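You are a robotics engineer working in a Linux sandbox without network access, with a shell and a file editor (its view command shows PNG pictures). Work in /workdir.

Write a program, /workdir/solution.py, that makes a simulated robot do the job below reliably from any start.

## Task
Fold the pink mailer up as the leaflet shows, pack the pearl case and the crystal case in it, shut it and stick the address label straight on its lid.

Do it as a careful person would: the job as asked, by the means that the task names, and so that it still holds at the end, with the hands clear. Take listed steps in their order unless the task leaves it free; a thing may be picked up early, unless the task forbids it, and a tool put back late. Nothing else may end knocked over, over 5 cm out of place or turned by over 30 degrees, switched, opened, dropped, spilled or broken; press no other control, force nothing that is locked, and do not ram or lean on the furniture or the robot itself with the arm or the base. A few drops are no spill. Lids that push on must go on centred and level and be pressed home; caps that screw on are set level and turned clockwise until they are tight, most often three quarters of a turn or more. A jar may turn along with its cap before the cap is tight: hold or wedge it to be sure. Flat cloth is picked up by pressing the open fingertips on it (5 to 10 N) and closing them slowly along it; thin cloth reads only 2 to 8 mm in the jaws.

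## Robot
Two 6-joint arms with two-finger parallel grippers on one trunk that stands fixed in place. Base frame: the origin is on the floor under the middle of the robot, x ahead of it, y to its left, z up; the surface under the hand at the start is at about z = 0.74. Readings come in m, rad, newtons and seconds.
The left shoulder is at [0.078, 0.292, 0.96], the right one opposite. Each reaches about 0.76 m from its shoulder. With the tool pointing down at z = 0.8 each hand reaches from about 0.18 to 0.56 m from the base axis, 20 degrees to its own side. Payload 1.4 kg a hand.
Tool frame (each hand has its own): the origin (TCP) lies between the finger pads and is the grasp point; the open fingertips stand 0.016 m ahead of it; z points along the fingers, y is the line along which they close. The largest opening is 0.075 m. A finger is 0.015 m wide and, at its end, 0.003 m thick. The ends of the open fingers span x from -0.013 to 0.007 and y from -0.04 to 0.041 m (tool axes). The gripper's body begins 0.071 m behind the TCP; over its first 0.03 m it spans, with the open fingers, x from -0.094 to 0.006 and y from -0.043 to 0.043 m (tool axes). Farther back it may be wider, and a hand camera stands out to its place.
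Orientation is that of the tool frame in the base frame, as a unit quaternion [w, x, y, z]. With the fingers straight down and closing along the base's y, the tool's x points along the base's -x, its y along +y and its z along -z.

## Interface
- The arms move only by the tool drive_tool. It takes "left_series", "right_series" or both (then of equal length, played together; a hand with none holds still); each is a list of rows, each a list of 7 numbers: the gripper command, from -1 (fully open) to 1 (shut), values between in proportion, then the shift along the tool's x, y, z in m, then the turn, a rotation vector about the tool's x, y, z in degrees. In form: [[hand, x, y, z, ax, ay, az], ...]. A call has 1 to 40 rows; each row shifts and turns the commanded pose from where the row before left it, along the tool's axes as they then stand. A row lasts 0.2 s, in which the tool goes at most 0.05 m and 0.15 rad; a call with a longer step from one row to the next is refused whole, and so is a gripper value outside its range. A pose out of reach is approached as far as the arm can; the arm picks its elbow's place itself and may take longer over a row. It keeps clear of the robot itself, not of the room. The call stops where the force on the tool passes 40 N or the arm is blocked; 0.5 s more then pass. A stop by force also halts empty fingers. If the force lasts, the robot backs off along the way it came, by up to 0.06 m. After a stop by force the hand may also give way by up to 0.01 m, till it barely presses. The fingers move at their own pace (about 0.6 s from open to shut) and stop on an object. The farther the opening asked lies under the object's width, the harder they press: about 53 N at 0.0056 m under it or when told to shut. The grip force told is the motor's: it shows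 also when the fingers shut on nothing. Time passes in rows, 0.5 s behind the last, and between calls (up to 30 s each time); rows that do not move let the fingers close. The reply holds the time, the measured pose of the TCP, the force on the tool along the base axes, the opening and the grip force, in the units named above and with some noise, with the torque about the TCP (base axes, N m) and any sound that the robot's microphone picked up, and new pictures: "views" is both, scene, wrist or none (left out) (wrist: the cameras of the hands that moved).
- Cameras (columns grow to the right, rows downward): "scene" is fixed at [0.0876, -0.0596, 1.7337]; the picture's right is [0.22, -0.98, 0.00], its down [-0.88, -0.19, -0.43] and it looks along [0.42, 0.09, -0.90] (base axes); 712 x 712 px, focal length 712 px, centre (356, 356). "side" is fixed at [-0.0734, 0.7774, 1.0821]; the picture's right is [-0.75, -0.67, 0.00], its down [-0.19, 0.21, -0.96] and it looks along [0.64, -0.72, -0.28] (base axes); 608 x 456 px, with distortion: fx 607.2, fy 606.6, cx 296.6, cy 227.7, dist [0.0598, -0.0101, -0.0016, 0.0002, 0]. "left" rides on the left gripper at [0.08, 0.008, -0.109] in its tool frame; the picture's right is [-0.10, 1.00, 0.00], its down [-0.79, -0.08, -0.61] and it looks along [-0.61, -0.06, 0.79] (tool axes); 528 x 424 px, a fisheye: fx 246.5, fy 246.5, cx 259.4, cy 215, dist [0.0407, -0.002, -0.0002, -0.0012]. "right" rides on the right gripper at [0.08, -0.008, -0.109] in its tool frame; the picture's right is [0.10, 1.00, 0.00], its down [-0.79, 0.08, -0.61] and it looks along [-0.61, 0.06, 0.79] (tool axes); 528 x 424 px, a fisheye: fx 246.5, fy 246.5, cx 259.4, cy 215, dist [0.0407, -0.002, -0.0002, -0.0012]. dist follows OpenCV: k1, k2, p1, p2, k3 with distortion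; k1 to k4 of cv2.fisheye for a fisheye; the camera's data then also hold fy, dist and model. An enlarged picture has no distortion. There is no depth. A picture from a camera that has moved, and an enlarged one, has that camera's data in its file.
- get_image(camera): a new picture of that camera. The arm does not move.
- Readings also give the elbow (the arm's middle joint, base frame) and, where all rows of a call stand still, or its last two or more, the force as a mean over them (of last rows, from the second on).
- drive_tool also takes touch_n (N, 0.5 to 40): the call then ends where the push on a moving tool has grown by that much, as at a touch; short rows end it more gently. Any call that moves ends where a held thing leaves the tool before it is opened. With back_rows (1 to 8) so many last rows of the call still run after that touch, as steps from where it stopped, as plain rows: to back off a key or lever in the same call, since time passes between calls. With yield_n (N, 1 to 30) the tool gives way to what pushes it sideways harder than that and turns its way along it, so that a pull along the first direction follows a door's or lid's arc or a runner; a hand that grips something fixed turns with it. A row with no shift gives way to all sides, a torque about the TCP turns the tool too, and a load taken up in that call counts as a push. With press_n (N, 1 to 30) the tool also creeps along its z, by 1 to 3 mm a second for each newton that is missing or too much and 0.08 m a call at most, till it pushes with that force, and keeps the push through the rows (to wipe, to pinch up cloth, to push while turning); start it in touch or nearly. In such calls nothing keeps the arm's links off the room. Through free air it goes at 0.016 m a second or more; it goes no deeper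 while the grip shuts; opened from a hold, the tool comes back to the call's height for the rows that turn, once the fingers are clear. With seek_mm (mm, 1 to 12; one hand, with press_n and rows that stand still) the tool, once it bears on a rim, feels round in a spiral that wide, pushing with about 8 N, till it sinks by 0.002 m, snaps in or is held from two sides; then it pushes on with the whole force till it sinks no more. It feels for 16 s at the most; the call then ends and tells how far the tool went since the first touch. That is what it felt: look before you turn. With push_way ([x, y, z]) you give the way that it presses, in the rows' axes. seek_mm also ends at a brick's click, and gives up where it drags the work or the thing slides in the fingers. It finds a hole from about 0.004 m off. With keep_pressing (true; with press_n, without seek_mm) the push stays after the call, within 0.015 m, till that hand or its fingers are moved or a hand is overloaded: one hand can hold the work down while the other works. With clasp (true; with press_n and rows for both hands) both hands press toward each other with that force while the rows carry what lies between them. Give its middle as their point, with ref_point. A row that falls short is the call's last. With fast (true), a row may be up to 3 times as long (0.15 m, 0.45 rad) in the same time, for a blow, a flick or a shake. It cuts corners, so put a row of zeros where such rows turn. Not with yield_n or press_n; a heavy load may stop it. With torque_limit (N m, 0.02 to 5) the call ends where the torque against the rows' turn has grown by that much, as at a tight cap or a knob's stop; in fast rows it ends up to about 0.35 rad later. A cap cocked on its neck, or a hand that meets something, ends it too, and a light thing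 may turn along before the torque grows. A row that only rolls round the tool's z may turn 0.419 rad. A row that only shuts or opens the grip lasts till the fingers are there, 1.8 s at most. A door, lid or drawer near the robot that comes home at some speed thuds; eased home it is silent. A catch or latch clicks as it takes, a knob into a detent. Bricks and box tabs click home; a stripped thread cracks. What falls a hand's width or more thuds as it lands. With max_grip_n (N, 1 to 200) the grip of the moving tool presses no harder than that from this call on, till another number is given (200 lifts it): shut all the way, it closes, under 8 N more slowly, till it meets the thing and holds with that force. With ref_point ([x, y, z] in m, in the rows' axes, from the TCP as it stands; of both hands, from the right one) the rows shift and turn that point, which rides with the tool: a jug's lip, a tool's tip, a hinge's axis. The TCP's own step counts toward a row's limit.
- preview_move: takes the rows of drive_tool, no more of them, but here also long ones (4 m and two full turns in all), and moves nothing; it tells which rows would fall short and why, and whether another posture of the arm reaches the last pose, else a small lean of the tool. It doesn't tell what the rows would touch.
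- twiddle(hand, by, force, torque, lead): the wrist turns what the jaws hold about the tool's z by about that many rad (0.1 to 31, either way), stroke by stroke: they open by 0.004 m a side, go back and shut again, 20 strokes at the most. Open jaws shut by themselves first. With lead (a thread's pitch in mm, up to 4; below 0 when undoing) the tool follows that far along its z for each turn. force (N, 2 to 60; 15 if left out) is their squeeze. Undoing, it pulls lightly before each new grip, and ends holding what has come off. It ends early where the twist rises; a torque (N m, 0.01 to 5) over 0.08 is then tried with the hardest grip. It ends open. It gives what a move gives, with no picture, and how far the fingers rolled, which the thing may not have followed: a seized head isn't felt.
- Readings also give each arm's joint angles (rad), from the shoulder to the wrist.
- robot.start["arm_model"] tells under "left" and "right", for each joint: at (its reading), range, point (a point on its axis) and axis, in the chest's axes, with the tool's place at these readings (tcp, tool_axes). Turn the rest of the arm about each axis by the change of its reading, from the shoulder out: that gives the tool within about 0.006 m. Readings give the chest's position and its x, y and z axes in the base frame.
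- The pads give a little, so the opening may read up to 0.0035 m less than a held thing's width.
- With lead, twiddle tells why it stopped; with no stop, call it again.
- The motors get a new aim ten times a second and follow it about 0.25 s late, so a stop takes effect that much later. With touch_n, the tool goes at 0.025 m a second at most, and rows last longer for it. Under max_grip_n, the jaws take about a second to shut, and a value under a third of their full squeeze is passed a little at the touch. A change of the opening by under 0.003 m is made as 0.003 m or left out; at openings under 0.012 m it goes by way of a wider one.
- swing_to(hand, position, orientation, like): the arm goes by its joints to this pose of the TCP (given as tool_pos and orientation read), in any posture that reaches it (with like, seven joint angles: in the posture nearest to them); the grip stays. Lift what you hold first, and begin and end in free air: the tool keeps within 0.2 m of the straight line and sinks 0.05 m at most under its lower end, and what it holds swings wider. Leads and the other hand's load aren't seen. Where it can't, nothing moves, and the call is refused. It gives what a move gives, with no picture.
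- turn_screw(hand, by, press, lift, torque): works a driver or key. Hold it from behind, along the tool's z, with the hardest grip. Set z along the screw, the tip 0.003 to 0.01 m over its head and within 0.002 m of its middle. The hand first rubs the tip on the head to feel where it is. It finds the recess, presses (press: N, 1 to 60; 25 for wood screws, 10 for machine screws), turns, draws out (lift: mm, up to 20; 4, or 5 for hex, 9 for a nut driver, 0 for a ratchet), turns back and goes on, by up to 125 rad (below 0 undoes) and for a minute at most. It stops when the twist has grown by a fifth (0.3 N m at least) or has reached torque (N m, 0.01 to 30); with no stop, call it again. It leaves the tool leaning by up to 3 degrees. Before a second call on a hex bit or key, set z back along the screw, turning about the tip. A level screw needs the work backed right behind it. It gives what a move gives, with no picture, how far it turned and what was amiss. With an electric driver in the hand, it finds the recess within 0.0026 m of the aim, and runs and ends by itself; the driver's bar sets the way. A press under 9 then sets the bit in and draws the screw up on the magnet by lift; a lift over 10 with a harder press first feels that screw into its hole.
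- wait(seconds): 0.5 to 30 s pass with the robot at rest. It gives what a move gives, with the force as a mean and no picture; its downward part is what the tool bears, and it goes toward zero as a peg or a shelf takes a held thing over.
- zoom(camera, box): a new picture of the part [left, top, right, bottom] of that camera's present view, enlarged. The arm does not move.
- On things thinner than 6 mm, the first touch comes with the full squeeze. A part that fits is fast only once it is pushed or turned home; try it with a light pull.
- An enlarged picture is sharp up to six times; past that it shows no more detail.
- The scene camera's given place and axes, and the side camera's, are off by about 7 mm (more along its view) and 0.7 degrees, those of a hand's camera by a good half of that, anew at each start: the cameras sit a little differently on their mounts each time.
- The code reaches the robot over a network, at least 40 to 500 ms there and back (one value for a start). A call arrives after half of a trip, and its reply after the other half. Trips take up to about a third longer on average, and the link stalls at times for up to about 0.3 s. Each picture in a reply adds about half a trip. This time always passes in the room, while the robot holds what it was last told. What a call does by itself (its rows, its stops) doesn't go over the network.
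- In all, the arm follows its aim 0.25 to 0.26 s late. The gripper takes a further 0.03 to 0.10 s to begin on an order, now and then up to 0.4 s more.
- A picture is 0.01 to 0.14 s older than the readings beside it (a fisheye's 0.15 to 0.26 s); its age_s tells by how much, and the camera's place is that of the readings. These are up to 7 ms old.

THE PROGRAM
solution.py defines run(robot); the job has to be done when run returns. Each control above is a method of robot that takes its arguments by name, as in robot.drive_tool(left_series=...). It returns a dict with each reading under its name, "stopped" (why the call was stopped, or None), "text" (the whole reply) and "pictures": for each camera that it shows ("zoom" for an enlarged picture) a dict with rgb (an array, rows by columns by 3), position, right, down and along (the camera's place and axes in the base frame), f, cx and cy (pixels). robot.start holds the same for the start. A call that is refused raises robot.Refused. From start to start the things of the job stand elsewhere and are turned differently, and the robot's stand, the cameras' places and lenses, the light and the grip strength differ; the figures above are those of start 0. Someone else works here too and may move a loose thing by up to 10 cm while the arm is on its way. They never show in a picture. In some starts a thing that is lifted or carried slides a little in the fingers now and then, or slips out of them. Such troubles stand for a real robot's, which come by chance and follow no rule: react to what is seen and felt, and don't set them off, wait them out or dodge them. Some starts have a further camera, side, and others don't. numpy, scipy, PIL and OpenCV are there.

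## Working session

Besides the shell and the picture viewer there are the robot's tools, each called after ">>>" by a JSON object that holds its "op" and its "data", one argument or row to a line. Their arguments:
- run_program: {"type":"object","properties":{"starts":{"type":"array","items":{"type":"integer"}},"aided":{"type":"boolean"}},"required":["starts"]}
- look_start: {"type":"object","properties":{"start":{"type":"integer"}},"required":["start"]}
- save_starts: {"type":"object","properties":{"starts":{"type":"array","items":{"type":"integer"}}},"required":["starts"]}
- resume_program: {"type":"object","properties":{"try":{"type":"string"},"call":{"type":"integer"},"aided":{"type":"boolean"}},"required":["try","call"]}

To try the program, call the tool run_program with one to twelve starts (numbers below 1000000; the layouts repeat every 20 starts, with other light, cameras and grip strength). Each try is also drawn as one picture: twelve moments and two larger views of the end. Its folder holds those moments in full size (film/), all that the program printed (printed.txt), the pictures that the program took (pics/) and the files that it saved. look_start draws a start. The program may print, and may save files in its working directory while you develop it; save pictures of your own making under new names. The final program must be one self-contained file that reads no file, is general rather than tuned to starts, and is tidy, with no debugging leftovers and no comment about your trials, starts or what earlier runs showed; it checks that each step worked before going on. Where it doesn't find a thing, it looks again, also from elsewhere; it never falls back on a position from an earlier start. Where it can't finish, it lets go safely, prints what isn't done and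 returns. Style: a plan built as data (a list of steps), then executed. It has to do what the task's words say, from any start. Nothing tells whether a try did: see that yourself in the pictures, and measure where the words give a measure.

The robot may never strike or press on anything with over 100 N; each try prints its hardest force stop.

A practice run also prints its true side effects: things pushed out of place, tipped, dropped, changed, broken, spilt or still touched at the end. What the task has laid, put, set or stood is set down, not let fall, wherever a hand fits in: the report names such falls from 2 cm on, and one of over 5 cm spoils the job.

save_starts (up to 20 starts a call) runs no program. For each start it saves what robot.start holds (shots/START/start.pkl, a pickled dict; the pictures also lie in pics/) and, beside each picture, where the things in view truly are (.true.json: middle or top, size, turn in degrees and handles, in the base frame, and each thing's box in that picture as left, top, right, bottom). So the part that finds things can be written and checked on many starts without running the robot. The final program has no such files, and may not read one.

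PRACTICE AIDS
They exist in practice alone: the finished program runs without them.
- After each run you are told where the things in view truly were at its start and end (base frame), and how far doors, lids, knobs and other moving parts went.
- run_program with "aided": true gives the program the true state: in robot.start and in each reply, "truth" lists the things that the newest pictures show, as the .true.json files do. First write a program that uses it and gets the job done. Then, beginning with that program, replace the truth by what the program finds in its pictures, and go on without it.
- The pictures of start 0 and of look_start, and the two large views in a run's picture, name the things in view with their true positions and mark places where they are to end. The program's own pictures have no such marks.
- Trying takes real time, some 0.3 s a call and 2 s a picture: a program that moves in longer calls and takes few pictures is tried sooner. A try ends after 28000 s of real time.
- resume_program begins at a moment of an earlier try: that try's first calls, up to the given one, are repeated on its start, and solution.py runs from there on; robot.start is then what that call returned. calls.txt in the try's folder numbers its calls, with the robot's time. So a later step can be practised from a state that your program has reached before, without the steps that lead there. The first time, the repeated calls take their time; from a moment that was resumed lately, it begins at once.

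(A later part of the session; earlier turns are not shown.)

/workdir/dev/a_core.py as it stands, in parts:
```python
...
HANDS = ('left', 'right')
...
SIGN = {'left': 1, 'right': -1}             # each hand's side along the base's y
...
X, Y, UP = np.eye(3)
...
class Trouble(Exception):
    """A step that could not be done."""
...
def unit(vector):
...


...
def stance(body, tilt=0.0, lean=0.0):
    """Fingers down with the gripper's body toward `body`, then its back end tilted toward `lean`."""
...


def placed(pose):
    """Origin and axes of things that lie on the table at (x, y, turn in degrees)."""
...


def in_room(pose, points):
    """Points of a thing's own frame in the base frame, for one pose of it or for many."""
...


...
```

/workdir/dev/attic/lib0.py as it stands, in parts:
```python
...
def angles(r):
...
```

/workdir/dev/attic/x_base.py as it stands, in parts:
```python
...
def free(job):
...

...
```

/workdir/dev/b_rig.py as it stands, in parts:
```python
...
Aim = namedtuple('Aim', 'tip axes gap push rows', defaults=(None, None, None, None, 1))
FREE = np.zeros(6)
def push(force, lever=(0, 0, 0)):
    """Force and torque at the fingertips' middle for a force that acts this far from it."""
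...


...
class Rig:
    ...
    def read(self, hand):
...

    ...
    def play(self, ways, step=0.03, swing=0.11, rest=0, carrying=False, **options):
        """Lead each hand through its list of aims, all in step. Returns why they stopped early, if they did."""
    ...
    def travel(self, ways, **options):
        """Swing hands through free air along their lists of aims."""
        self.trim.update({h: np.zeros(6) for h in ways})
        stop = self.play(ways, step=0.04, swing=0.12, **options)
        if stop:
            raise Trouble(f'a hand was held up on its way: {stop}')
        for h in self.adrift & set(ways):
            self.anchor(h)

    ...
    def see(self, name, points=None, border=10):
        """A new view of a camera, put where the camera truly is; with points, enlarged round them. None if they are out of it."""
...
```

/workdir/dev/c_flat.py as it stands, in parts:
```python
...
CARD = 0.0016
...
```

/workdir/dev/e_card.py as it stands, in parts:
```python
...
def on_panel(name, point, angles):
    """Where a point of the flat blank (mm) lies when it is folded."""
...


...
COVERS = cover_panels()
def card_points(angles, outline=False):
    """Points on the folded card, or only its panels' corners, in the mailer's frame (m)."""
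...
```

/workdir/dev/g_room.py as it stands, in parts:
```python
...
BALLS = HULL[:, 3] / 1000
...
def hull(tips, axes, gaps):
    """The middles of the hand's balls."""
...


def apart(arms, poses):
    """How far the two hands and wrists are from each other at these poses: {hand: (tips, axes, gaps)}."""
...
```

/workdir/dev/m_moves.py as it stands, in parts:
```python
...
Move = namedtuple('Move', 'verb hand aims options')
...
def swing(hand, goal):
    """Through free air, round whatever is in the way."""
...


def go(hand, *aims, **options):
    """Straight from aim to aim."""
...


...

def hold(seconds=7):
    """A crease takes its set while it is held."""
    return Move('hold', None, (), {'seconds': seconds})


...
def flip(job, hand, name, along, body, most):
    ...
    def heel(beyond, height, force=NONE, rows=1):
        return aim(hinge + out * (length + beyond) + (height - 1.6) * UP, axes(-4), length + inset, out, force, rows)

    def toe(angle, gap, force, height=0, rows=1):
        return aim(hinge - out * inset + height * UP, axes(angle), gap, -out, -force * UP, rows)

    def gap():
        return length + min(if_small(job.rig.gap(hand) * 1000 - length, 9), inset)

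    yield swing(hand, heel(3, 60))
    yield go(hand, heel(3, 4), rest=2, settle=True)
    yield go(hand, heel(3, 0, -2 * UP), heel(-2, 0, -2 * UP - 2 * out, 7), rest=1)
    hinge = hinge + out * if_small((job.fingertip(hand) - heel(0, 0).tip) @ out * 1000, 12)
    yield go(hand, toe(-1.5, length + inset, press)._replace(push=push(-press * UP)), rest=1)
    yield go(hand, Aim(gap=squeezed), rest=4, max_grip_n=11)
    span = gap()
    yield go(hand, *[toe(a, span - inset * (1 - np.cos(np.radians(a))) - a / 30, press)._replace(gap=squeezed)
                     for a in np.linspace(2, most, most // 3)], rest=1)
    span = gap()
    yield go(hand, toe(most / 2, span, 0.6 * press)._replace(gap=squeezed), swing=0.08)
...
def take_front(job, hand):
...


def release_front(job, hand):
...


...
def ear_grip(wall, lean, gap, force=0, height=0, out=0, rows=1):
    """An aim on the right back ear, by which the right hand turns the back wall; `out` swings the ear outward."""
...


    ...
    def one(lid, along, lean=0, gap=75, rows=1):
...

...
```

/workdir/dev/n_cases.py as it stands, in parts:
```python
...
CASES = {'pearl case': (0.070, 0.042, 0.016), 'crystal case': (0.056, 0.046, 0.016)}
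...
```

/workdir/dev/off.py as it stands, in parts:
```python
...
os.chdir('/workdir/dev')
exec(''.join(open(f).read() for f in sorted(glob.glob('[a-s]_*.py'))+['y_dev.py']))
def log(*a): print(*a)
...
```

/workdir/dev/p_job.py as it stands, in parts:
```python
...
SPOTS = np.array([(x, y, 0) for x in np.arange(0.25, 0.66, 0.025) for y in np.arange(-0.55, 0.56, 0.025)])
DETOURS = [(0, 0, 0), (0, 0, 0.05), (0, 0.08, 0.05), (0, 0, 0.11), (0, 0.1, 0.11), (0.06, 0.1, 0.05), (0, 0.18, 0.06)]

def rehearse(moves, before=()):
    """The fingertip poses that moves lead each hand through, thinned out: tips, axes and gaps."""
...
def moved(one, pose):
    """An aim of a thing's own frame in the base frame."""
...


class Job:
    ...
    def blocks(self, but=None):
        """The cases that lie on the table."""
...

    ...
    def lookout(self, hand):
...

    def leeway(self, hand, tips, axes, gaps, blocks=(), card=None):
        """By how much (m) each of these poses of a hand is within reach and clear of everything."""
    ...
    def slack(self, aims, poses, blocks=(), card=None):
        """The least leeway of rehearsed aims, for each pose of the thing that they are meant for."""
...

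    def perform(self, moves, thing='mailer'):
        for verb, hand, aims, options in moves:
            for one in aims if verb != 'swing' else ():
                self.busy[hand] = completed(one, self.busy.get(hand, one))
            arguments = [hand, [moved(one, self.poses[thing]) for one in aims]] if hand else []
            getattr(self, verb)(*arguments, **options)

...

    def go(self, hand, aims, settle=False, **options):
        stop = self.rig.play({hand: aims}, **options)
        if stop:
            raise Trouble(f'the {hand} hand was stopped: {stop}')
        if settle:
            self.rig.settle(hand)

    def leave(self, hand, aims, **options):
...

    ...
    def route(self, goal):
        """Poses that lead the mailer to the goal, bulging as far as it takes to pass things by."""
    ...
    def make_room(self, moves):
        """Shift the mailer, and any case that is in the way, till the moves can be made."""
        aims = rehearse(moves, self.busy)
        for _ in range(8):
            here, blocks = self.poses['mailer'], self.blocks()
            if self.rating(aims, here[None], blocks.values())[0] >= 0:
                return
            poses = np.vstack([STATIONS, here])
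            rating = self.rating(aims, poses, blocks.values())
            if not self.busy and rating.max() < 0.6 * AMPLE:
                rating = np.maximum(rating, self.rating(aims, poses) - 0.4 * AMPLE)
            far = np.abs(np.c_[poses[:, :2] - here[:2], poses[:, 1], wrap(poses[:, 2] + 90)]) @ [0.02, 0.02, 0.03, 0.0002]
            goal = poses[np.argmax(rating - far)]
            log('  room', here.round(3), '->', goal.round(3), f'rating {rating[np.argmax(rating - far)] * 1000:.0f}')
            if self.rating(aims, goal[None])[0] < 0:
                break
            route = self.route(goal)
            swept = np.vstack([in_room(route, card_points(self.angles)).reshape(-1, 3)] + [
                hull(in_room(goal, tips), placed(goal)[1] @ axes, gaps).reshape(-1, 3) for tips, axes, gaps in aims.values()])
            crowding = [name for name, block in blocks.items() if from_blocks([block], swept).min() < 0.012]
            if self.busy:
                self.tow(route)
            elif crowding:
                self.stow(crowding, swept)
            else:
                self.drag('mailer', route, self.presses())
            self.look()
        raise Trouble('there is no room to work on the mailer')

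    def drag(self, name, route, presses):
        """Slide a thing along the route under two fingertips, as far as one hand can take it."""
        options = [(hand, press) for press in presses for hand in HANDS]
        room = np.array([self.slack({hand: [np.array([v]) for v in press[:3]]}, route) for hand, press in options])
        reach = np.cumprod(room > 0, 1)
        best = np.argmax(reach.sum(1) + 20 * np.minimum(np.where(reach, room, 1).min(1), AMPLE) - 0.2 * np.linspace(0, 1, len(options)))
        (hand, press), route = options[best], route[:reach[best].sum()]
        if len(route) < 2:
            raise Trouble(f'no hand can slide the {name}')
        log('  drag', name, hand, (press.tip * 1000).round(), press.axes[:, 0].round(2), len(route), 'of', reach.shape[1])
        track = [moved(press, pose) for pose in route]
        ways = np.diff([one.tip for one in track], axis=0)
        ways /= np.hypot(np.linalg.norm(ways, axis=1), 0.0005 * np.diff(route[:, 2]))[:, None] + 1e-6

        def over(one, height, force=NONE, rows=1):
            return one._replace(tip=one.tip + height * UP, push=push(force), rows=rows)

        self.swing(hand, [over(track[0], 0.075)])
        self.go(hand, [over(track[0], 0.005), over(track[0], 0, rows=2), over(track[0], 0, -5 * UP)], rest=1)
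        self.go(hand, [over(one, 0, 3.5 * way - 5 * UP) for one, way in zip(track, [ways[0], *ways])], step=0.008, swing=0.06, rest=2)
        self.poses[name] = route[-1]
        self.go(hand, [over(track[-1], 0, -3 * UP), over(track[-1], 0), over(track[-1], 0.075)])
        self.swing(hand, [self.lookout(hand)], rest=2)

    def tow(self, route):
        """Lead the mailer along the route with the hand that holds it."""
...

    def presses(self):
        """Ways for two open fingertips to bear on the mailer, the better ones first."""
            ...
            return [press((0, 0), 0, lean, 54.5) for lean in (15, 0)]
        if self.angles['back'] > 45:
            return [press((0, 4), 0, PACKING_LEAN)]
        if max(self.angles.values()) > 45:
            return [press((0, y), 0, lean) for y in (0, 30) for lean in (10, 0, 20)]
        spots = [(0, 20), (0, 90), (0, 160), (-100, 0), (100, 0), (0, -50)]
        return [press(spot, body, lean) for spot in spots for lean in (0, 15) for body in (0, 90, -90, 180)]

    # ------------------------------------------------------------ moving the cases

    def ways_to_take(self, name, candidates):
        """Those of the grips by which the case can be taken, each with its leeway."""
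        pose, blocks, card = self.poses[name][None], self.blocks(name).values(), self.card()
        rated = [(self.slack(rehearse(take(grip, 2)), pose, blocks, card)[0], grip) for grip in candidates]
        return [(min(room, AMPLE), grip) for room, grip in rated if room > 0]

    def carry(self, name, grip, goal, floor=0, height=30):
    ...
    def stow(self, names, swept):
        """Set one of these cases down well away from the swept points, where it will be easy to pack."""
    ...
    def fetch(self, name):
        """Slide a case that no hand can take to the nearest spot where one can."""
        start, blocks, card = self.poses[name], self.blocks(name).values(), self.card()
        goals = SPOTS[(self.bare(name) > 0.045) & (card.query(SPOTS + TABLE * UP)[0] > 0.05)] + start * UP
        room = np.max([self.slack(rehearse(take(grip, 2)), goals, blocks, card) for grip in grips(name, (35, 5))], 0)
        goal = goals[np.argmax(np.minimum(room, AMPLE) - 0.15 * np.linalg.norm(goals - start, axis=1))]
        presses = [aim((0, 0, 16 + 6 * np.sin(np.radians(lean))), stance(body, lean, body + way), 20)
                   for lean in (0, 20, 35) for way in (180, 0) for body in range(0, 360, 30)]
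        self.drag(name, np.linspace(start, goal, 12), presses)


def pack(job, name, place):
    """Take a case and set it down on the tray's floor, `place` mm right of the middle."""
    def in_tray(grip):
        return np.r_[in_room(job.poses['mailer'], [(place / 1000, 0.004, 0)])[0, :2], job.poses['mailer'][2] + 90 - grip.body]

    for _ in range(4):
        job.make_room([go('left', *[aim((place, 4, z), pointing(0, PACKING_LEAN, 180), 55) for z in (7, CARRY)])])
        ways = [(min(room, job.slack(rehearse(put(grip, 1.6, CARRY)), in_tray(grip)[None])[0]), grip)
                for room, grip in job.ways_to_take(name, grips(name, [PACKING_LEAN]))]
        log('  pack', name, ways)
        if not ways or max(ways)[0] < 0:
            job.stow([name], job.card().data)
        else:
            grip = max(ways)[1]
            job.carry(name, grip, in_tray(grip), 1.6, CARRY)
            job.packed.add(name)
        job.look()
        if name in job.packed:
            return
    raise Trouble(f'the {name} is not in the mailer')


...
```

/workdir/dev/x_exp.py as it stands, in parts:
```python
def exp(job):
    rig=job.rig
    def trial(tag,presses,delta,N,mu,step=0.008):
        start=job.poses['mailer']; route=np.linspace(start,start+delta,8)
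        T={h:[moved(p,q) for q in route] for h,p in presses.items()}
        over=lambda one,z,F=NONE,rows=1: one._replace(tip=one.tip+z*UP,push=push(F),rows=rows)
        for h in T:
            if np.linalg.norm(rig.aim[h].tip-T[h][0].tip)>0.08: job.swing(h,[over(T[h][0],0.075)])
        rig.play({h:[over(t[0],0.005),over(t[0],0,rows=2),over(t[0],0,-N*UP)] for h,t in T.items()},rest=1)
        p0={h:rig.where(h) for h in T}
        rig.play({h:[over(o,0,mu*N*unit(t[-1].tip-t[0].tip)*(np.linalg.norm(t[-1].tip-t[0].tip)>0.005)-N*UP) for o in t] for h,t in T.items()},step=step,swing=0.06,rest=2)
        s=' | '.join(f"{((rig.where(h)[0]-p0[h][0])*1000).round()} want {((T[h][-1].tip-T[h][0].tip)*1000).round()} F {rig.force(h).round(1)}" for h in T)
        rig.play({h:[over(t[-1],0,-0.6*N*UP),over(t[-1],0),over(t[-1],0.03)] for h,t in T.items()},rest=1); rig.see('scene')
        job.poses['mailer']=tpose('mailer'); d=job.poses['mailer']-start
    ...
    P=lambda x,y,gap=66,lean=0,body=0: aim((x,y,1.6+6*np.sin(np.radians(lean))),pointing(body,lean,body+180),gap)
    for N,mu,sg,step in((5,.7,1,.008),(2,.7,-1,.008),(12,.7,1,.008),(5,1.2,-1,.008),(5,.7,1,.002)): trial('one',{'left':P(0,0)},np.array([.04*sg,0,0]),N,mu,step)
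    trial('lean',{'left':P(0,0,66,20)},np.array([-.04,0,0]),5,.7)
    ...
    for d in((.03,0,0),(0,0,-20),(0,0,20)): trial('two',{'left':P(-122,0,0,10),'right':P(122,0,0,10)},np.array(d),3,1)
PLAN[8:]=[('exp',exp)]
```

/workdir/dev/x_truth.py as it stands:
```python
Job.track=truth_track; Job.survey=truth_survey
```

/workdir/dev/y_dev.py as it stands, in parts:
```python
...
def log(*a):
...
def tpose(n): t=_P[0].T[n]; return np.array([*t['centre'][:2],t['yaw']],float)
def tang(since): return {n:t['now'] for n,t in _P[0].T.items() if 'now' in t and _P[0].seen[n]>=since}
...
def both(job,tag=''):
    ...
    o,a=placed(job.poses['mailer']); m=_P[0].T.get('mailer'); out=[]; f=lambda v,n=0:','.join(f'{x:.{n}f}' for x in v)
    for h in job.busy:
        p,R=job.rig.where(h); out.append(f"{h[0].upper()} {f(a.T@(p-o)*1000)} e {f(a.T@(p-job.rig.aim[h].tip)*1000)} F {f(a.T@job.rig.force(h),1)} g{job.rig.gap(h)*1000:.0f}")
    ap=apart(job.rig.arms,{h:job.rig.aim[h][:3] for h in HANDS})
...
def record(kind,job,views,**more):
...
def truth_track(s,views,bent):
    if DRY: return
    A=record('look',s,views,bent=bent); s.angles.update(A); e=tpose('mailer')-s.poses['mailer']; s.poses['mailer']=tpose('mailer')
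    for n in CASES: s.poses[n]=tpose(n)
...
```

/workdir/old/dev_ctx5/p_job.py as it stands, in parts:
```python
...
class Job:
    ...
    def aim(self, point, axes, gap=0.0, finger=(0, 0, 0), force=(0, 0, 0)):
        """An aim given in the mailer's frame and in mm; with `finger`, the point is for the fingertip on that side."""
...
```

>>> {"op": "resume_program", "data": {
  "try": "059_start15",
  "call": 174,
  "aided": true
}}

```text
start 15: the program ran to its end; ended at 421 s after 50 calls; force stops 0; side effects: none; picture: runs/060_start15/film.png
truly, at the start (base frame, m): pink mailer middle [0.354, 0.019, 0.741], turned -81.0 degrees; pearl case middle [0.572, 0.284, 0.748], turned 77.0 degrees; pink mailer inside top [0.358, 0.019, 0.742], turned -81.0 degrees; crystal case middle [0.456, 0.288, 0.748], turned 117.0 degrees; address label middle [0.562, -0.215, 0.815], turned -54.0 degrees; pink mailer right front ear middle [0.294, -0.104, 0.741], turned to -0.0 degrees (shut 90.0, open 0.0); pink mailer right outer wall middle [0.372, -0.1, 0.741], turned to -0.0 degrees (shut 90.0, open 0.0); pink mailer right wall top middle [0.377, -0.129, 0.741], turned to 0.0 degrees (shut 90.0, open 0.0); pink mailer right inner wall middle [0.382, -0.158, 0.741], turned to 0.0 degrees (shut 90.0, open 0.0); pink mailer front wall middle [0.276, 0.006, 0.741], turned to 0.0 degrees (shut 90.0, open 0.0); pink mailer right back ear middle [0.448, -0.08, 0.741], turned to 0.0 degrees (shut 90.0, open 0.0); pink mailer back wall middle [0.433, 0.031, 0.741], turned to -0.0 degrees (shut 90.0, open 0.0); pink mailer left inner wall middle [0.327, 0.196, 0.741], turned to 0.0 degrees (shut 90.0, open 0.0); pink mailer left wall top middle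 [0.331, 0.166, 0.741], turned to 0.0 degrees (shut 90.0, open 0.0); pink mailer left outer wall middle [0.336, 0.137, 0.741], turned to -0.0 degrees (shut 90.0, open 0.0); pink mailer right lid wing middle [0.527, -0.058, 0.741], turned to 0.0 degrees (shut 90.0, open 0.0)
truly, at the end (base frame, m): pink mailer middle [0.296, -0.001, 0.741], turned -99.0 degrees; pearl case middle [0.572, 0.284, 0.748], turned 77.0 degrees; pink mailer inside top [0.3, -0.002, 0.743], turned -99.0 degrees; crystal case middle [0.456, 0.288, 0.748], turned 117.0 degrees; address label middle [0.562, -0.215, 0.815], turned -54.0 degrees; pink mailer right back ear middle [0.359, -0.1, 0.764], turned to 95.0 degrees (shut 90.0, open 0.0); pink mailer left outer wall middle [0.316, 0.117, 0.741], turned to -0.0 degrees (shut 90.0, open 0.0); pink mailer left wall top middle [0.321, 0.146, 0.741], turned to 0.5 degrees (shut 90.0, open 0.0); pink mailer left inner wall middle [0.326, 0.174, 0.75], turned to 17.8 degrees (shut 90.0, open 0.0); pink mailer right outer wall middle [0.277, -0.119, 0.741], turned to 0.0 degrees (shut 90.0, open 0.0); pink mailer left front ear middle [0.238, 0.122, 0.741], turned to 0.3 degrees (shut 90.0, open 0.0); pink mailer right wall top middle [0.272, -0.149, 0.741], turned to 0.6 degrees (shut 90.0, open 0.0); pink mailer right inner wall middle [0.267, -0.176, 0.75], turned to 19.5 degrees (shut 90.0, open 0.0); pink mailer left back ear middle [0.388, 0.073, 0.764], turned to 93.2 degrees (shut 90.0, open 0.0); pink mailer right lid wing middle [0.436, -0.128, 0.741], turned to 0.3 degrees (shut 90.0, open 0.0); pink mailer back wall middle [0.375, -0.014, 0.741], turned to -0.0 degrees (shut 90.0, open 0.0)
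truly, parts that move: pink mailer right front ear turns from 90 (shut) to 0 (open) degrees: -0 at the start, -0 to 0.1 on the way, 0.1 at the end; pink mailer right outer wall turns from 90 (shut) to 0 (open) degrees: -0 at the start, -0.2 to 0.4 on the way, 0 at the end; pink mailer right wall top turns from 90 (shut) to 0 (open) degrees: 0 at the start, -2 to 0.6 on the way, 0.6 at the end; pink mailer right inner wall turns from 90 (shut) to 0 (open) degrees: 0 at the start, 0 to 52.9 on the way, 19.5 at the end; pink mailer front wall turns from 90 (shut) to 0 (open) degrees: 0 at the start, 0 to 0.2 on the way, 0.2 at the end; pink mailer right back ear turns from 90 (shut) to 0 (open) degrees: 0 at the start, 0 to 160.4 on the way, 95 at the end; pink mailer back wall turns from 90 (shut) to 0 (open) degrees: -0 at the start, -0 to 0.2 on the way, -0 at the end; pink mailer left inner wall turns from 90 (shut) to 0 (open) degrees: 0 at the start, 0 to 52 on the way, 17.8 at the end
```

```bash
cd /workdir/dev; ./lg
```

```text
/workdir/runs/060_start15
[174] === step 8 exp cpu 0
[179] one 5 0.7 box [25. -1.  1.] [47. -1. -0.] want [40.  0.  0.] F [-2.6  0.3  3.1]
[183] one 2 0.7 box [-24.  -5.   0.] [-41.  -3.  -0.] want [-40.   0.   0.] F [ 3.5 -0.3  4.9]
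[187] one 12 0.7 box [35. -1.  1.] [52. -0.  0.] want [40.  0.  0.] F [-6.2  1.2 13.9]
[191] one 5 1.2 box [-39.  -3.  -1.] [-52.   1.   0.] want [-40.   0.   0.] F [4.3 0.3 9.8]
[195] one 5 0.7 box [27. -2.  1.] [45. -0. -0.] want [40.  0.  0.] F [-2.9  2.1  5.9]
[197]   !! ["left hand out of reach, approached as far as the arm can: row 7 (row 7: the arm would meet the robot's body; short by 0.005 m and 0.0 rad)"]
[198]   !! ["left hand out of reach, approached as far as the arm can: row 1 (row 1: the arm would meet the robot's body; short by 0.018 m and 0.035 rad)"]
[199] lean 5 0.7 box [-13.   0.   0.] [-22.   1.  -0.] want [-40.   0.   0.] F [ 4.6 -1.   7.7]
[203] rot 5 0.7 box [-3.  1.  0.] [-3. -1. -0.] want [0. 0. 0.] F [ 4.5  0.4 20.2]
[209] rot lid 5 0.7 box [  6.  -1. -14.] [38. -2.  0.] want [32. -1.  0.] F [-3.5 -0.4  6.6]
[216] two 3 1 box [-2.  0.  1.] [46. -3.  1.] want [30.  0.  0.] F [-0.4  0.3  0.7] | [46.  4.  2.] want [30.  0.  0.] F [-0.8  0.3  0.6]
[220] two 3 1 box [-15.  10.  -5.] [ 56. -18.   2.] want [ 40. -13.   0.] F [-1.3  0.2  0.2] | [-36.  14.   0.] want [-40.  13.   0.] F [ 4.3 -0.2  9.3]
[224] two 3 1 box [-23.  -1.   4.] [-40.   1.  -0.] want [-42.   2.   0.] F [3.6 0.1 8.7] | [58.  0.  1.] want [42. -2.  0.] F [-0.8 -0.6  0. ]
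[224] END OK
```

```bash
cd /workdir/dev; python3 - <<'E'
s=open('x_exp.py').read()
s=s.replace("route=np.linspace(start,start+delta,8)","route=np.linspace(start,start+delta,4)").replace("swing=0.06","swing=0.12")
a=s.index("    for N,mu,sg,step"); b=s.index("PLAN[8:]")
s=s[:a]+'''    for N,mu,sg,step in((4,.5,1,.03),(4,.5,-1,.03),(2,.3,1,.03),(2,.3,-1,.03)): trial('one',{'left':P(0,0)},np.array([.06*sg,0,0]),N,mu,step)
    for sg in (1,-1): trial('oneY',{'left':P(0,0)},np.array([0,.06*sg,0]),4,.5,.03)
    job.swing('left',[job.lookout('left')])
    for d,g,l in(((.06,0,0),0,10),((0,0,-30),0,10),((0,0,30),0,10),((-.05,0,0),14,0),((0,0,-30),14,0),((0,0,30),14,0)): trial('two',{'left':P(-122,0,g,l),'right':P(122,0,g,l)},np.array(d),5,.5,.03)
    job.swing('left',[job.lookout('left')])
    for d in ((.04,0,0),(0,.04,0),(0,0,20)):
        job.perform([swing('right', ear_grip(0, 0, 26, height=50)),go('right', ear_grip(0, 0, 26), rest=1),go('right', ear_grip(0, 0, 0), rest=3, max_grip_n=200)])
        start=job.poses['mailer']; job.tow(np.linspace(start,start+d,6))
        job.perform([go('right',ear_grip(0, 0, 26,rows=3),ear_grip(0, 0, 26, height=50))]); rig.see('scene'); job.poses['mailer']=tpose('mailer')
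        log('tow',d,((job.poses['mailer']-start)*[1000,1000,1]).round())
'''+s[b:]
open('x_exp.py','w').write(s)
E
./bld -r 059 8 x_truth.py x_exp.py
```

```text
resume: try 059_start15 call 174
built 112707
```

>>> {"op": "resume_program", "data": {
  "try": "059_start15",
  "call": 174,
  "aided": true
}}

```text
start 15: the program ran to its end; ended at 411 s after 53 calls; force stops 0; side effects: none; picture: runs/061_start15/film.png
truly, at the start (base frame, m): pink mailer middle [0.354, 0.019, 0.741], turned -81.0 degrees; pearl case middle [0.572, 0.284, 0.748], turned 77.0 degrees; pink mailer inside top [0.358, 0.019, 0.742], turned -81.0 degrees; crystal case middle [0.456, 0.288, 0.748], turned 117.0 degrees; address label middle [0.562, -0.215, 0.815], turned -54.0 degrees; pink mailer right front ear middle [0.294, -0.104, 0.741], turned to -0.0 degrees (shut 90.0, open 0.0); pink mailer right outer wall middle [0.372, -0.1, 0.741], turned to -0.0 degrees (shut 90.0, open 0.0); pink mailer right wall top middle [0.377, -0.129, 0.741], turned to 0.0 degrees (shut 90.0, open 0.0); pink mailer right inner wall middle [0.382, -0.158, 0.741], turned to 0.0 degrees (shut 90.0, open 0.0); pink mailer front wall middle [0.276, 0.006, 0.741], turned to 0.0 degrees (shut 90.0, open 0.0); pink mailer right back ear middle [0.448, -0.08, 0.741], turned to 0.0 degrees (shut 90.0, open 0.0); pink mailer back wall middle [0.433, 0.031, 0.741], turned to -0.0 degrees (shut 90.0, open 0.0); pink mailer left inner wall middle [0.327, 0.196, 0.741], turned to 0.0 degrees (shut 90.0, open 0.0); pink mailer left wall top middle [0.331, 0.166, 0.741], turned to 0.0 degrees (shut 90.0, open 0.0); pink mailer left outer wall middle [0.336, 0.137, 0.741], turned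 to -0.0 degrees (shut 90.0, open 0.0); pink mailer right lid wing middle [0.527, -0.058, 0.741], turned to 0.0 degrees (shut 90.0, open 0.0)
truly, at the end (base frame, m): pink mailer middle [0.27, 0.011, 0.741], turned -99.0 degrees; pearl case middle [0.572, 0.284, 0.748], turned 77.0 degrees; pink mailer inside top [0.274, 0.011, 0.743], turned -99.0 degrees; crystal case middle [0.456, 0.288, 0.748], turned 117.0 degrees; address label middle [0.562, -0.215, 0.815], turned -54.0 degrees; pink mailer right back ear middle [0.333, -0.087, 0.764], turned to 95.5 degrees (shut 90.0, open 0.0); pink mailer right outer wall middle [0.251, -0.107, 0.741], turned to 0.1 degrees (shut 90.0, open 0.0); pink mailer right wall top middle [0.246, -0.136, 0.741], turned to 0.9 degrees (shut 90.0, open 0.0); pink mailer right inner wall middle [0.241, -0.164, 0.751], turned to 19.9 degrees (shut 90.0, open 0.0); pink mailer right lid wing middle [0.41, -0.116, 0.741], turned to 0.3 degrees (shut 90.0, open 0.0); pink mailer back wall middle [0.349, -0.002, 0.741], turned to -0.0 degrees (shut 90.0, open 0.0); pink mailer right front ear middle [0.175, -0.086, 0.741], turned to 0.1 degrees (shut 90.0, open 0.0); pink mailer lid middle [0.426, -0.015, 0.741], turned to 0.0 degrees (shut 90.0, open 0.0); pink mailer front wall middle [0.192, 0.024, 0.741], turned to 0.2 degrees (shut 90.0, open 0.0); pink mailer left back ear middle [0.362, 0.085, 0.764], turned to 93.6 degrees (shut 90.0, open 0.0); pink mailer tuck flap middle [0.5, -0.027, 0.741], turned to 0.0 degrees (shut 90.0, open 0.0)
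truly, parts that move: pink mailer right front ear turns from 90 (shut) to 0 (open) degrees: -0 at the start, -0 to 0.1 on the way, 0.1 at the end; pink mailer right outer wall turns from 90 (shut) to 0 (open) degrees: -0 at the start, -0.1 to 0.1 on the way, 0.1 at the end; pink mailer right wall top turns from 90 (shut) to 0 (open) degrees: 0 at the start, -1.1 to 1.3 on the way, 0.9 at the end; pink mailer right inner wall turns from 90 (shut) to 0 (open) degrees: 0 at the start, 0 to 19.9 on the way, 19.9 at the end; pink mailer front wall turns from 90 (shut) to 0 (open) degrees: 0 at the start, 0 to 0.2 on the way, 0.2 at the end; pink mailer right back ear turns from 90 (shut) to 0 (open) degrees: 0 at the start, 0 to 95.7 on the way, 95.5 at the end; pink mailer back wall turns from 90 (shut) to 0 (open) degrees: -0 at the start, -0 to -0 on the way, -0 at the end; pink mailer left inner wall turns from 90 (shut) to 0 (open) degrees: 0 at the start, 0 to 20.2 on the way, 20.2 at the end
```

```bash
cd /workdir/dev; ./lg | grep -v '     \. '
```

```text
/workdir/runs/061_start15
[174] === step 8 exp cpu 0
[179] one 4 0.5 box [35. -1.  1.] [63. -0. -0.] want [60.  0.  0.] F [-2.1  0.2  1.8]
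[183] one 4 0.5 box [-39.  -1.   1.] [-60.  -2.   0.] want [-60.   0.   0.] F [ 4.2 -0.4  6.9]
[187] one 2 0.3 box [ 2. -1.  0.] [63. -0.  0.] want [60.  0.  0.] F [-1.6  0.9  0.5]
[191] one 2 0.3 box [-26.  -1.   1.] [-57.  -2.   0.] want [-60.   0.   0.] F [2.1 0.4 2.9]
[195] oneY 4 0.5 box [-3. 31. -2.] [-1. 60. -0.] want [ 0. 60.  0.] F [ 0.9 -0.7  3.5]
[199] oneY 4 0.5 box [ -1. -24.   2.] [  0. -61.   0.] want [  0. -60.   0.] F [-0.7  1.5  2.2]
[203]   !! ["left hand out of reach, approached as far as the arm can: row 6 (row 6: the arm would meet the robot's body; short by 0.004 m and 0.017 rad)"]
[204]   !! ["left hand out of reach, approached as far as the arm can: row 1 (row 1: the arm would meet the robot's body; short by 0.012 m and 0.035 rad)"]
[206] two 5 0.5 box [ 3.  1. -1.] [ 0.  1. -1.] want [60.  0.  0.] F [ 0.7 -0.6 -0.2] | [2. 0. 0.] want [60.  0.  0.] F [-2.9 -1.8  7.6]
[207]   !! ["right hand out of reach, approached as far as the arm can: row 3 (row 3: the arm would meet the robot's body; short by 0.014 m and 0.0 rad)"]
[208]   !! ["right hand out of reach, approached as far as the arm can: row 1 (row 1: the arm would meet the robot's body; short by 0.02 m and 0.035 rad)"]
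[209]   !! ["right hand out of reach, approached as far as the arm can: row 1 (row 1: the arm would meet the robot's body; short by 0.004 m and 0.105 rad)"]
[210] two 5 0.5 box [0. 0. 0.] [ 6. -3.  1.] want [ 62. -11.   0.] F [-0.2 -0.3 -0.4] | [-0. -0. -0.] want [-62.  11.   0.] F [ 0.4  0.7 -0.7]
[211]   !! ["left hand out of reach, approached as far as the arm can: row 1 (row 1: the arm would meet the robot's body; short by 0.004 m and 0.035 rad)", "right hand out of reach, approached as far as the arm 
[212]   !! ["left hand out of reach, approached as far as the arm can: row 1 (row 1: the arm would meet the robot's body; short by 0.007 m and 0.052 rad)", "right hand out of reach, approached as far as the arm 
[213]   !! ["left hand out of reach, approached as far as the arm can: row 1 (row 1: the arm would meet the robot's body; short by 0.012 m and 0.087 rad)", "right hand out of reach, approached as far as the arm 
[214] two 5 0.5 box [0. 0. 0.] [-0. -0. -0.] want [-59. -22.   0.] F [-0.5  0.1  0. ] | [ 0. -0.  0.] want [59. 22.  0.] F [ 1.2  0.5 -0.5]
[218] two 5 0.5 box [-30.   1.   0.] [-40.   0.  -0.] want [-50.   0.   0.] F [ 5.9  1.5 16.1] | [-38.   2.  -0.] want [-50.   0.   0.] F [ 7.2 -1.5 16.4]
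[222] two 5 0.5 box [  2.   6. -18.] [ 66. -12.  -0.] want [ 62. -11.   0.] F [-2.6  1.5  4.5] | [-46.   8.  -2.] want [-62.  11.   0.] F [ 8.6 -5.5 24.9]
[224]   !! ["right hand out of reach, approached as far as the arm can: row 1 (row 1: the arm would meet the robot's body; short by 0.009 m and 0.035 rad)"]
[226] two 5 0.5 box [ 5. -2.  4.] [-3. -0. -0.] want [-63.  -2.   0.] F [ 4.7 -0.9 14.2] | [ 0.  0. -0.] want [63.  2.  0.] F [ 0.9  0.8 10.9]
[227]   !! ['left hand out of reach, approached as far as the arm can: row 10 (row 10: joint 4 at its end (1 is at the shoulder); short by 0.004 m and 0.0 rad)']
[227] Traceback line 355, in travel < line 1311, in swing < line 1661, in exp < line 1636, in run <run_path>.Trouble: a hand was held up on its way: it fell short
```

```bash
cd /workdir/dev; python3 - <<'E'
s=open('p_job.py').read()
a=s.index('    def drag(self, name, route, presses):'); b=s.index('    # ------------------------------------------------------------ moving the cases')
s=s[:a]+'''    def shift(self, route):
        """Take the mailer along the route, or along its first part: by its front wall if that stands free."""
        if self.busy:
            return self.tow(route)
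        reach = {hand: np.cumprod(self.slack(rehearse(take_front(self, hand)), route) > 0).sum() for hand in HANDS}
        hand, shut = max(reach, key=reach.get), self.angles['lid'] > 45
        if shut or self.angles['front'] < 70 or reach[hand] < 3:
            return self.drag('mailer', route, card_points(self.angles) + CARD / 2 * UP, 0.0545 if shut else CARD)
        self.perform(take_front(self, hand))
        self.tow(route[:reach[hand]])
        self.perform(release_front(self, hand))

    def tow(self, route):
        """Lead the mailer along the route with the hand that holds it."""
        (hand, grip), = self.busy.items()
        self.go(hand, [moved(grip._replace(push=FREE), pose) for pose in route] + [moved(grip, route[-1])], step=0.008, rest=2)
        self.poses['mailer'] = route[-1]

    def strokes(self, name, route, points, height):
        """For each hand, ways to bear on a thing's level top while it goes along the route: (steps that work, tips, axes)."""
        top = cKDTree(points[np.abs(points[:, 2] - height) < 0.003, :2])
        off = cKDTree(AROUND[top.query(AROUND)[0] > 0.007])
        raised = cKDTree(np.vstack([points[points[:, 2] > height + 0.004], UP]))
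        spots = top.data[np.unique((top.data / 0.025).round(), axis=0, return_index=True)[1]]
        way = [np.c_[spots, np.full(len(spots), height)]]
        for a, b in zip(route, route[1:]):
            way.append(way[-1] + (in_room(b, way[-1]) - in_room(a, way[-1])) @ placed(b)[1] * (1 / FOLLOWING - 1))
        tips, (origins, turns) = in_room(route, way), placed(route)
        gone = np.linalg.norm(tips - tips[0], axis=-1)
        footing = np.minimum(off.query(np.array(way)[..., :2])[0] - 0.014 - 0.1 * gone, 0.12 - gone)
        strokes = {hand: [] for hand in HANDS}
        for hand, (body, tilt, lean) in [(hand, bearing) for hand in HANDS for bearing in BEARINGS]:
            axes = stance(SIGN[hand] * body, tilt, SIGN[hand] * lean)
            ends = tips + 0.005 * np.sin(np.radians(tilt)) * UP
            balls = (hull(ends, axes, 0.014) - origins[:, None, None]) @ turns[:, None]
            room = np.minimum(self.leeway(hand, ends, np.broadcast_to(axes, ends.shape + (3,)), 0.014, self.blocks(name).values()),
                              (raised.query(balls, distance_upper_bound=0.06)[0] - BALLS).min(-1) - 0.004)
            steps = np.cumprod(np.minimum(room, footing) > 0, 0).sum(0)
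            strokes[hand] += [(count, ends[:, i], axes) for i, count in enumerate(steps) if count > 2]
        return strokes

    def drag(self, name, route, points, height):
        """Slide a thing along the first part of the route under the fingertips: of both hands if they can, for one cannot turn it."""
        strokes = self.strokes(name, route, points, height)
        teams = [(one[0], {hand: one}) for hand in HANDS for one in strokes[hand]]
        teams += [(min(a[0], b[0]) + 25 * min(np.linalg.norm(a[1][0] - b[1][0]), 0.24), {'left': a, 'right': b})
                  for a in strokes['left'] for b in strokes['right'] if a[1][0, 1] > b[1][0, 1] + 0.09]
        for _, team in sorted(teams, key=lambda team: -team[0]):
            count = min(steps for steps, _, _ in team.values())
            poses = {hand: (tips[:count], np.array([axes] * count), 0.014) for hand, (_, tips, axes) in team.items()}
            if len(team) == 1 or apart(self.rig.arms, poses).min() > 0.02:
                break
        else:
            raise Trouble(f'no hand can slide the {name}')
        log('  drag', name, count, 'of', len(route), [(h, t[0].round(2), a[0][:, 0].round(1)) for h, (t, a, _) in poses.items()])

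        def over(hand, i, height, force=0, pull=0, rows=1):
            tips, axes, gap = poses[hand]
            return Aim(tips[i] + height * UP, axes[i], gap, push(pull * unit(tips[i] - tips[i - 1]) - force * UP), rows)

        for hand in team:
            self.swing(hand, [over(hand, 0, 0.075)])
        self.busy.update(dict.fromkeys(team))
        self.play({h: [over(h, 0, 0.005), over(h, 0, 0, rows=2), over(h, 0, 0, 5.5)] for h in team}, rest=1)
        self.play({h: [over(h, i, 0, 5.5, 3.3) for i in range(1, count)] for h in team}, step=0.012, rest=2)
        self.poses[name] = route[count - 1]
        self.play({h: [over(h, -1, 0, 3), over(h, -1, 0), over(h, -1, 0.075)] for h in team})
        for hand in team:
            self.leave(hand, [])

'''+s[b:]
s=s.replace('''            if self.busy:
                self.tow(route)
            elif crowding:
                self.stow(crowding, swept)
            else:
                self.drag('mailer', route, self.presses())
''','''            if crowding and not self.busy:
                self.stow(crowding, swept)
            else:
                self.shift(route)
''')
s=s.replace('''    def go(self, hand, aims, settle=False, **options):
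        stop = self.rig.play({hand: aims}, **options)
        if stop:
            raise Trouble(f'the {hand} hand was stopped: {stop}')
''','''    def play(self, ways, **options):
        stop = self.rig.play(ways, **options)
        if stop:
            raise Trouble(f'a hand was stopped: {stop}')

    def go(self, hand, aims, settle=False, **options):
        self.play({hand: aims}, **options)
''')
a=s.index("        presses = [aim((0, 0, 16"); b=s.index("\n\ndef pack(")
s=s[:a]+'''        length, width, height = CASES[name]
        top = AROUND[(np.abs(AROUND) < [length / 2, width / 2]).all(1)]
        self.drag(name, np.linspace(start, goal, 12), np.c_[top, np.full(len(top), height)], height)
'''+s[b:]
s=s.replace("DETOURS =","""AROUND = np.mgrid[-0.27:0.271:0.005, -0.27:0.271:0.005].reshape(2, -1).T
BEARINGS = [(0, 0, 0), (60, 0, 0), (-70, 0, 0), (0, 20, 180), (0, 15, 90), (-70, 15, 0)]    # body, tilt and lean of a left hand that slides things
FOLLOWING = 0.62    # the share of the fingertips' way that a thing under them follows
DETOURS =""")
s=s.replace("for _ in range(8):\n            here","for _ in range(16):\n            here")
open('p_job.py','w').write(s)
s=open('y_dev.py').read()
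s=s.replace("""    A=record('look',s,views,bent=bent); s.angles""","""    for n in bent:
        if n not in tang(min(v.call for v in views)): s.rig.see('scene',in_room(tpose('mailer'),[on_panel(n,COVERS[n].mean(0),s.angles|{n:a})/1000 for a in (0,bent[n])]),12)
    A=record('look',s,views,bent=bent); s.angles""")
s=s.replace("    for h in job.busy:\n","    for h in [h for h in job.busy if job.busy[h]]:\n")
open('y_dev.py','w').write(s)
E
./bld x_truth.py; time ./dry 15 3 17 6; grep -h "drag" /tmp/dry3/log.txt /tmp/dry17/log.txt | sed 's/array//g' | cut -c1-170
```

```text
built 86723
15 6:32,0,-90r14 8:34,0,-90r14 9:38,0,-90r14 13s ok
3 2:37,2,-90r14 3:35,0,-90r14 7s Traceback line 1304, in swing < line 1469, in drag < line 1415, in shift < line 1404, in make_room < line 1556, in bend < line 1668, in run sol.Trouble: a pose lies out of the right arm's reach
17 2:30,0,-90r14 2:30,0,-90r14 7:32,0,-90r14 8:33,0,-120r14 11s Traceback line 1304, in swing < line 1469, in drag < line 1415, in shift < line 1404, in make_room < line 1556, in bend < line 1668, in run sol.Trouble: a pose lies out of the right arm's reach
6 2:31,0,-90r14 8:34,0,-90r14 9:38,0,-90r14 Sc 14s ok
[3]   drag mailer 30 of 30 [('left', ([0.39, 0.  , 0.74]), ([-1.,  0.,  0.]))]
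[21]   drag mailer 5 of 5 [('left', ([0.36, 0.17, 0.74]), ([-1.,  0.,  0.])), ('right', ([ 0.48, -0.05,  0.74]), ([-1.,  0.,  0.]))]
[22] Traceback line 1304, in swing < line 1469, in drag < line 1415, in shift < line 1404, in make_room < line 1556, in bend < line 1668, in run sol.Trouble: a pose lies 
[3]   drag mailer 8 of 13 [('left', ([ 0.28, -0.03,  0.74]), ([-1.,  0.,  0.])), ('right', ([ 0.23, -0.29,  0.74]), ([-0.3, -0.9,  0. ]))]
[12]   drag mailer 7 of 7 [('left', ([0.3 , 0.1 , 0.74]), ([-1.,  0.,  0.])), ('right', ([ 0.42, -0.12,  0.74]), ([-1.,  0.,  0.]))]
[77]   drag mailer 4 of 4 [('left', ([0.29, 0.15, 0.74]), ([-1.,  0.,  0.])), ('right', ([ 0.41, -0.07,  0.74]), ([-1.,  0.,  0.]))]
[98]   drag mailer 9 of 9 [('left', ([0.24, 0.09, 0.74]), ([-0.5, -0.9,  0. ])), ('right', ([ 0.46, -0.01,  0.74]), ([-1.,  0.,  0.]))]
[99] Traceback line 1304, in swing < line 1469, in drag < line 1415, in shift < line 1404, in make_room < line 1556, in bend < line 1668, in run sol.Trouble: a pose lies 
real	0m46.048s
user	0m43.570s
sys	0m2.418s
```

```bash
cd /workdir/dev; python3 - <<'E'
s=open('p_job.py').read()
s=s.replace('''            room = np.minimum(self.leeway(hand, ends, np.broadcast_to(axes, ends.shape + (3,)), 0.014, self.blocks(name).values()),
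                              (raised.query(balls, distance_upper_bound=0.06)[0] - BALLS).min(-1) - 0.004)
            steps = np.cumprod(np.minimum(room, footing) > 0, 0).sum(0)
''','''            rooms = [self.leeway(hand, ends + over * UP, np.broadcast_to(axes, ends.shape + (3,)), 0.014, self.blocks(name).values())
                     for over in (0, 0.07)] + [footing, (raised.query(balls, distance_upper_bound=0.06)[0] - BALLS).min(-1) - 0.004]
            steps = np.cumprod(np.min(rooms, 0) > 0, 0).sum(0)
''')
s=s.replace("teams = [(one[0], {hand: one})","teams = [(0.01 * one[0], {hand: one})").replace("0.075)])\n        self.busy","0.07)])\n        self.busy").replace("over(h, -1, 0.075)","over(h, -1, 0.07)")
open('p_job.py','w').write(s)
E
./bld x_truth.py; time ./dry 3 17; grep -h "drag" /tmp/dry3/log.txt /tmp/dry17/log.txt | sed 's/array//g;s/[][() ]\+/ /g' | cut -c1-170
```

```text
built 86747
3 2:37,2,-90r14 2:35,0,-90r14 3:34,0,-90r14 14s Traceback line 324, in play < line 1317, in play < line 1322, in go < line 1622, in go_ < line 1296, in perform < line 1557, in bend < line 1668, in run sol.Trouble: a pose lies out of the left arm's reach
17 2:30,0,-90r14 2:30,0,-90r14 7:32,0,-90r14 8:33,0,-120r14 9:35,0,-132r14 10:32,0,-78r13 11:32,0,-96r13 13:39,-4,-90r14 14:39,10,-90r14 Fp 19:39,0,-90r14 33s ok
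 3 drag mailer 14 of 30 'left', 0.4 , 0.07, 0.74 , -1., 0., 0. , 'right', 0.29, -0.03, 0.74 , -1., 0., 0. 
 12 drag mailer 16 of 18 'left', 0.41, 0.09, 0.74 , -1., 0., 0. , 'right', 0.33, -0.01, 0.74 , -1., 0., 0. 
 32 drag mailer 4 of 4 'left', 0.36, 0.16, 0.74 , -1., 0., 0. , 'right', 0.45, -0.07, 0.74 , -1., 0., 0. 
 3 drag mailer 8 of 13 'left', 0.28, -0.03, 0.74 , -1., 0., 0. , 'right', 0.23, -0.29, 0.74 , -0.3, -0.9, 0. 
 12 drag mailer 7 of 7 'left', 0.3 , 0.1 , 0.74 , -1., 0., 0. , 'right', 0.42, -0.12, 0.74 , -1., 0., 0. 
 77 drag mailer 4 of 4 'left', 0.29, 0.15, 0.74 , -1., 0., 0. , 'right', 0.41, -0.07, 0.74 , -1., 0., 0. 
 98 drag mailer 9 of 9 'left', 0.24, 0.09, 0.74 , -0.5, -0.9, 0. , 'right', 0.46, -0.04, 0.74 , -1., 0., 0. 
 118 drag mailer 5 of 5 'left', 0.35, 0.14, 0.74 , -1., 0., 0. , 'right', 0.48, -0.08, 0.74 , -1., 0., 0. 
 291 drag pearl case 12 of 12 'left', 0.2 , 0.23, 0.76 , -0.3, 0.9, 0.1 
real	0m47.573s
user	0m44.584s
sys	0m3.118s
```

```bash
cd /workdir/dev; python3 - <<'E'
s=open('m_moves.py').read()
s=s.replace('''def hold(seconds=7):''','''def spare(hand, *aims):
    """Aims that are not gone to, but for which there has to be room."""
    return Move('spare', hand, aims, {})


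def hold(seconds=7):''')
s=s.replace('''    yield swing(hand, heel(3, 60))
''','''    last = toe(most + 2, length, 0)
    yield spare(hand, last._replace(tip=last.tip - 0.01 * out))
    yield swing(hand, heel(3, 60))
''')
s=s.replace("heel(-2, 0, -2 * UP - 2 * out, 7)","heel(-2, 0, -2 * UP - 1.5 * out, 7)")
open('m_moves.py','w').write(s)
s=open('p_job.py').read()
s=s.replace('''        for verb, hand, aims, options in moves:
            for one''','''        for verb, hand, aims, options in (move for move in moves if move.verb != 'spare'):
            for one''')
open('p_job.py','w').write(s)
E
./bld x_truth.py; ./dry 3
```

```text
built 87032
3 2:34,2,-90r14 2:34,2,-90r14 3:30,0,-90r14 5:32,0,-90r14 6:30,0,-90r14 8:34,0,-90r14 9:38,0,-90r14 30s ok
```

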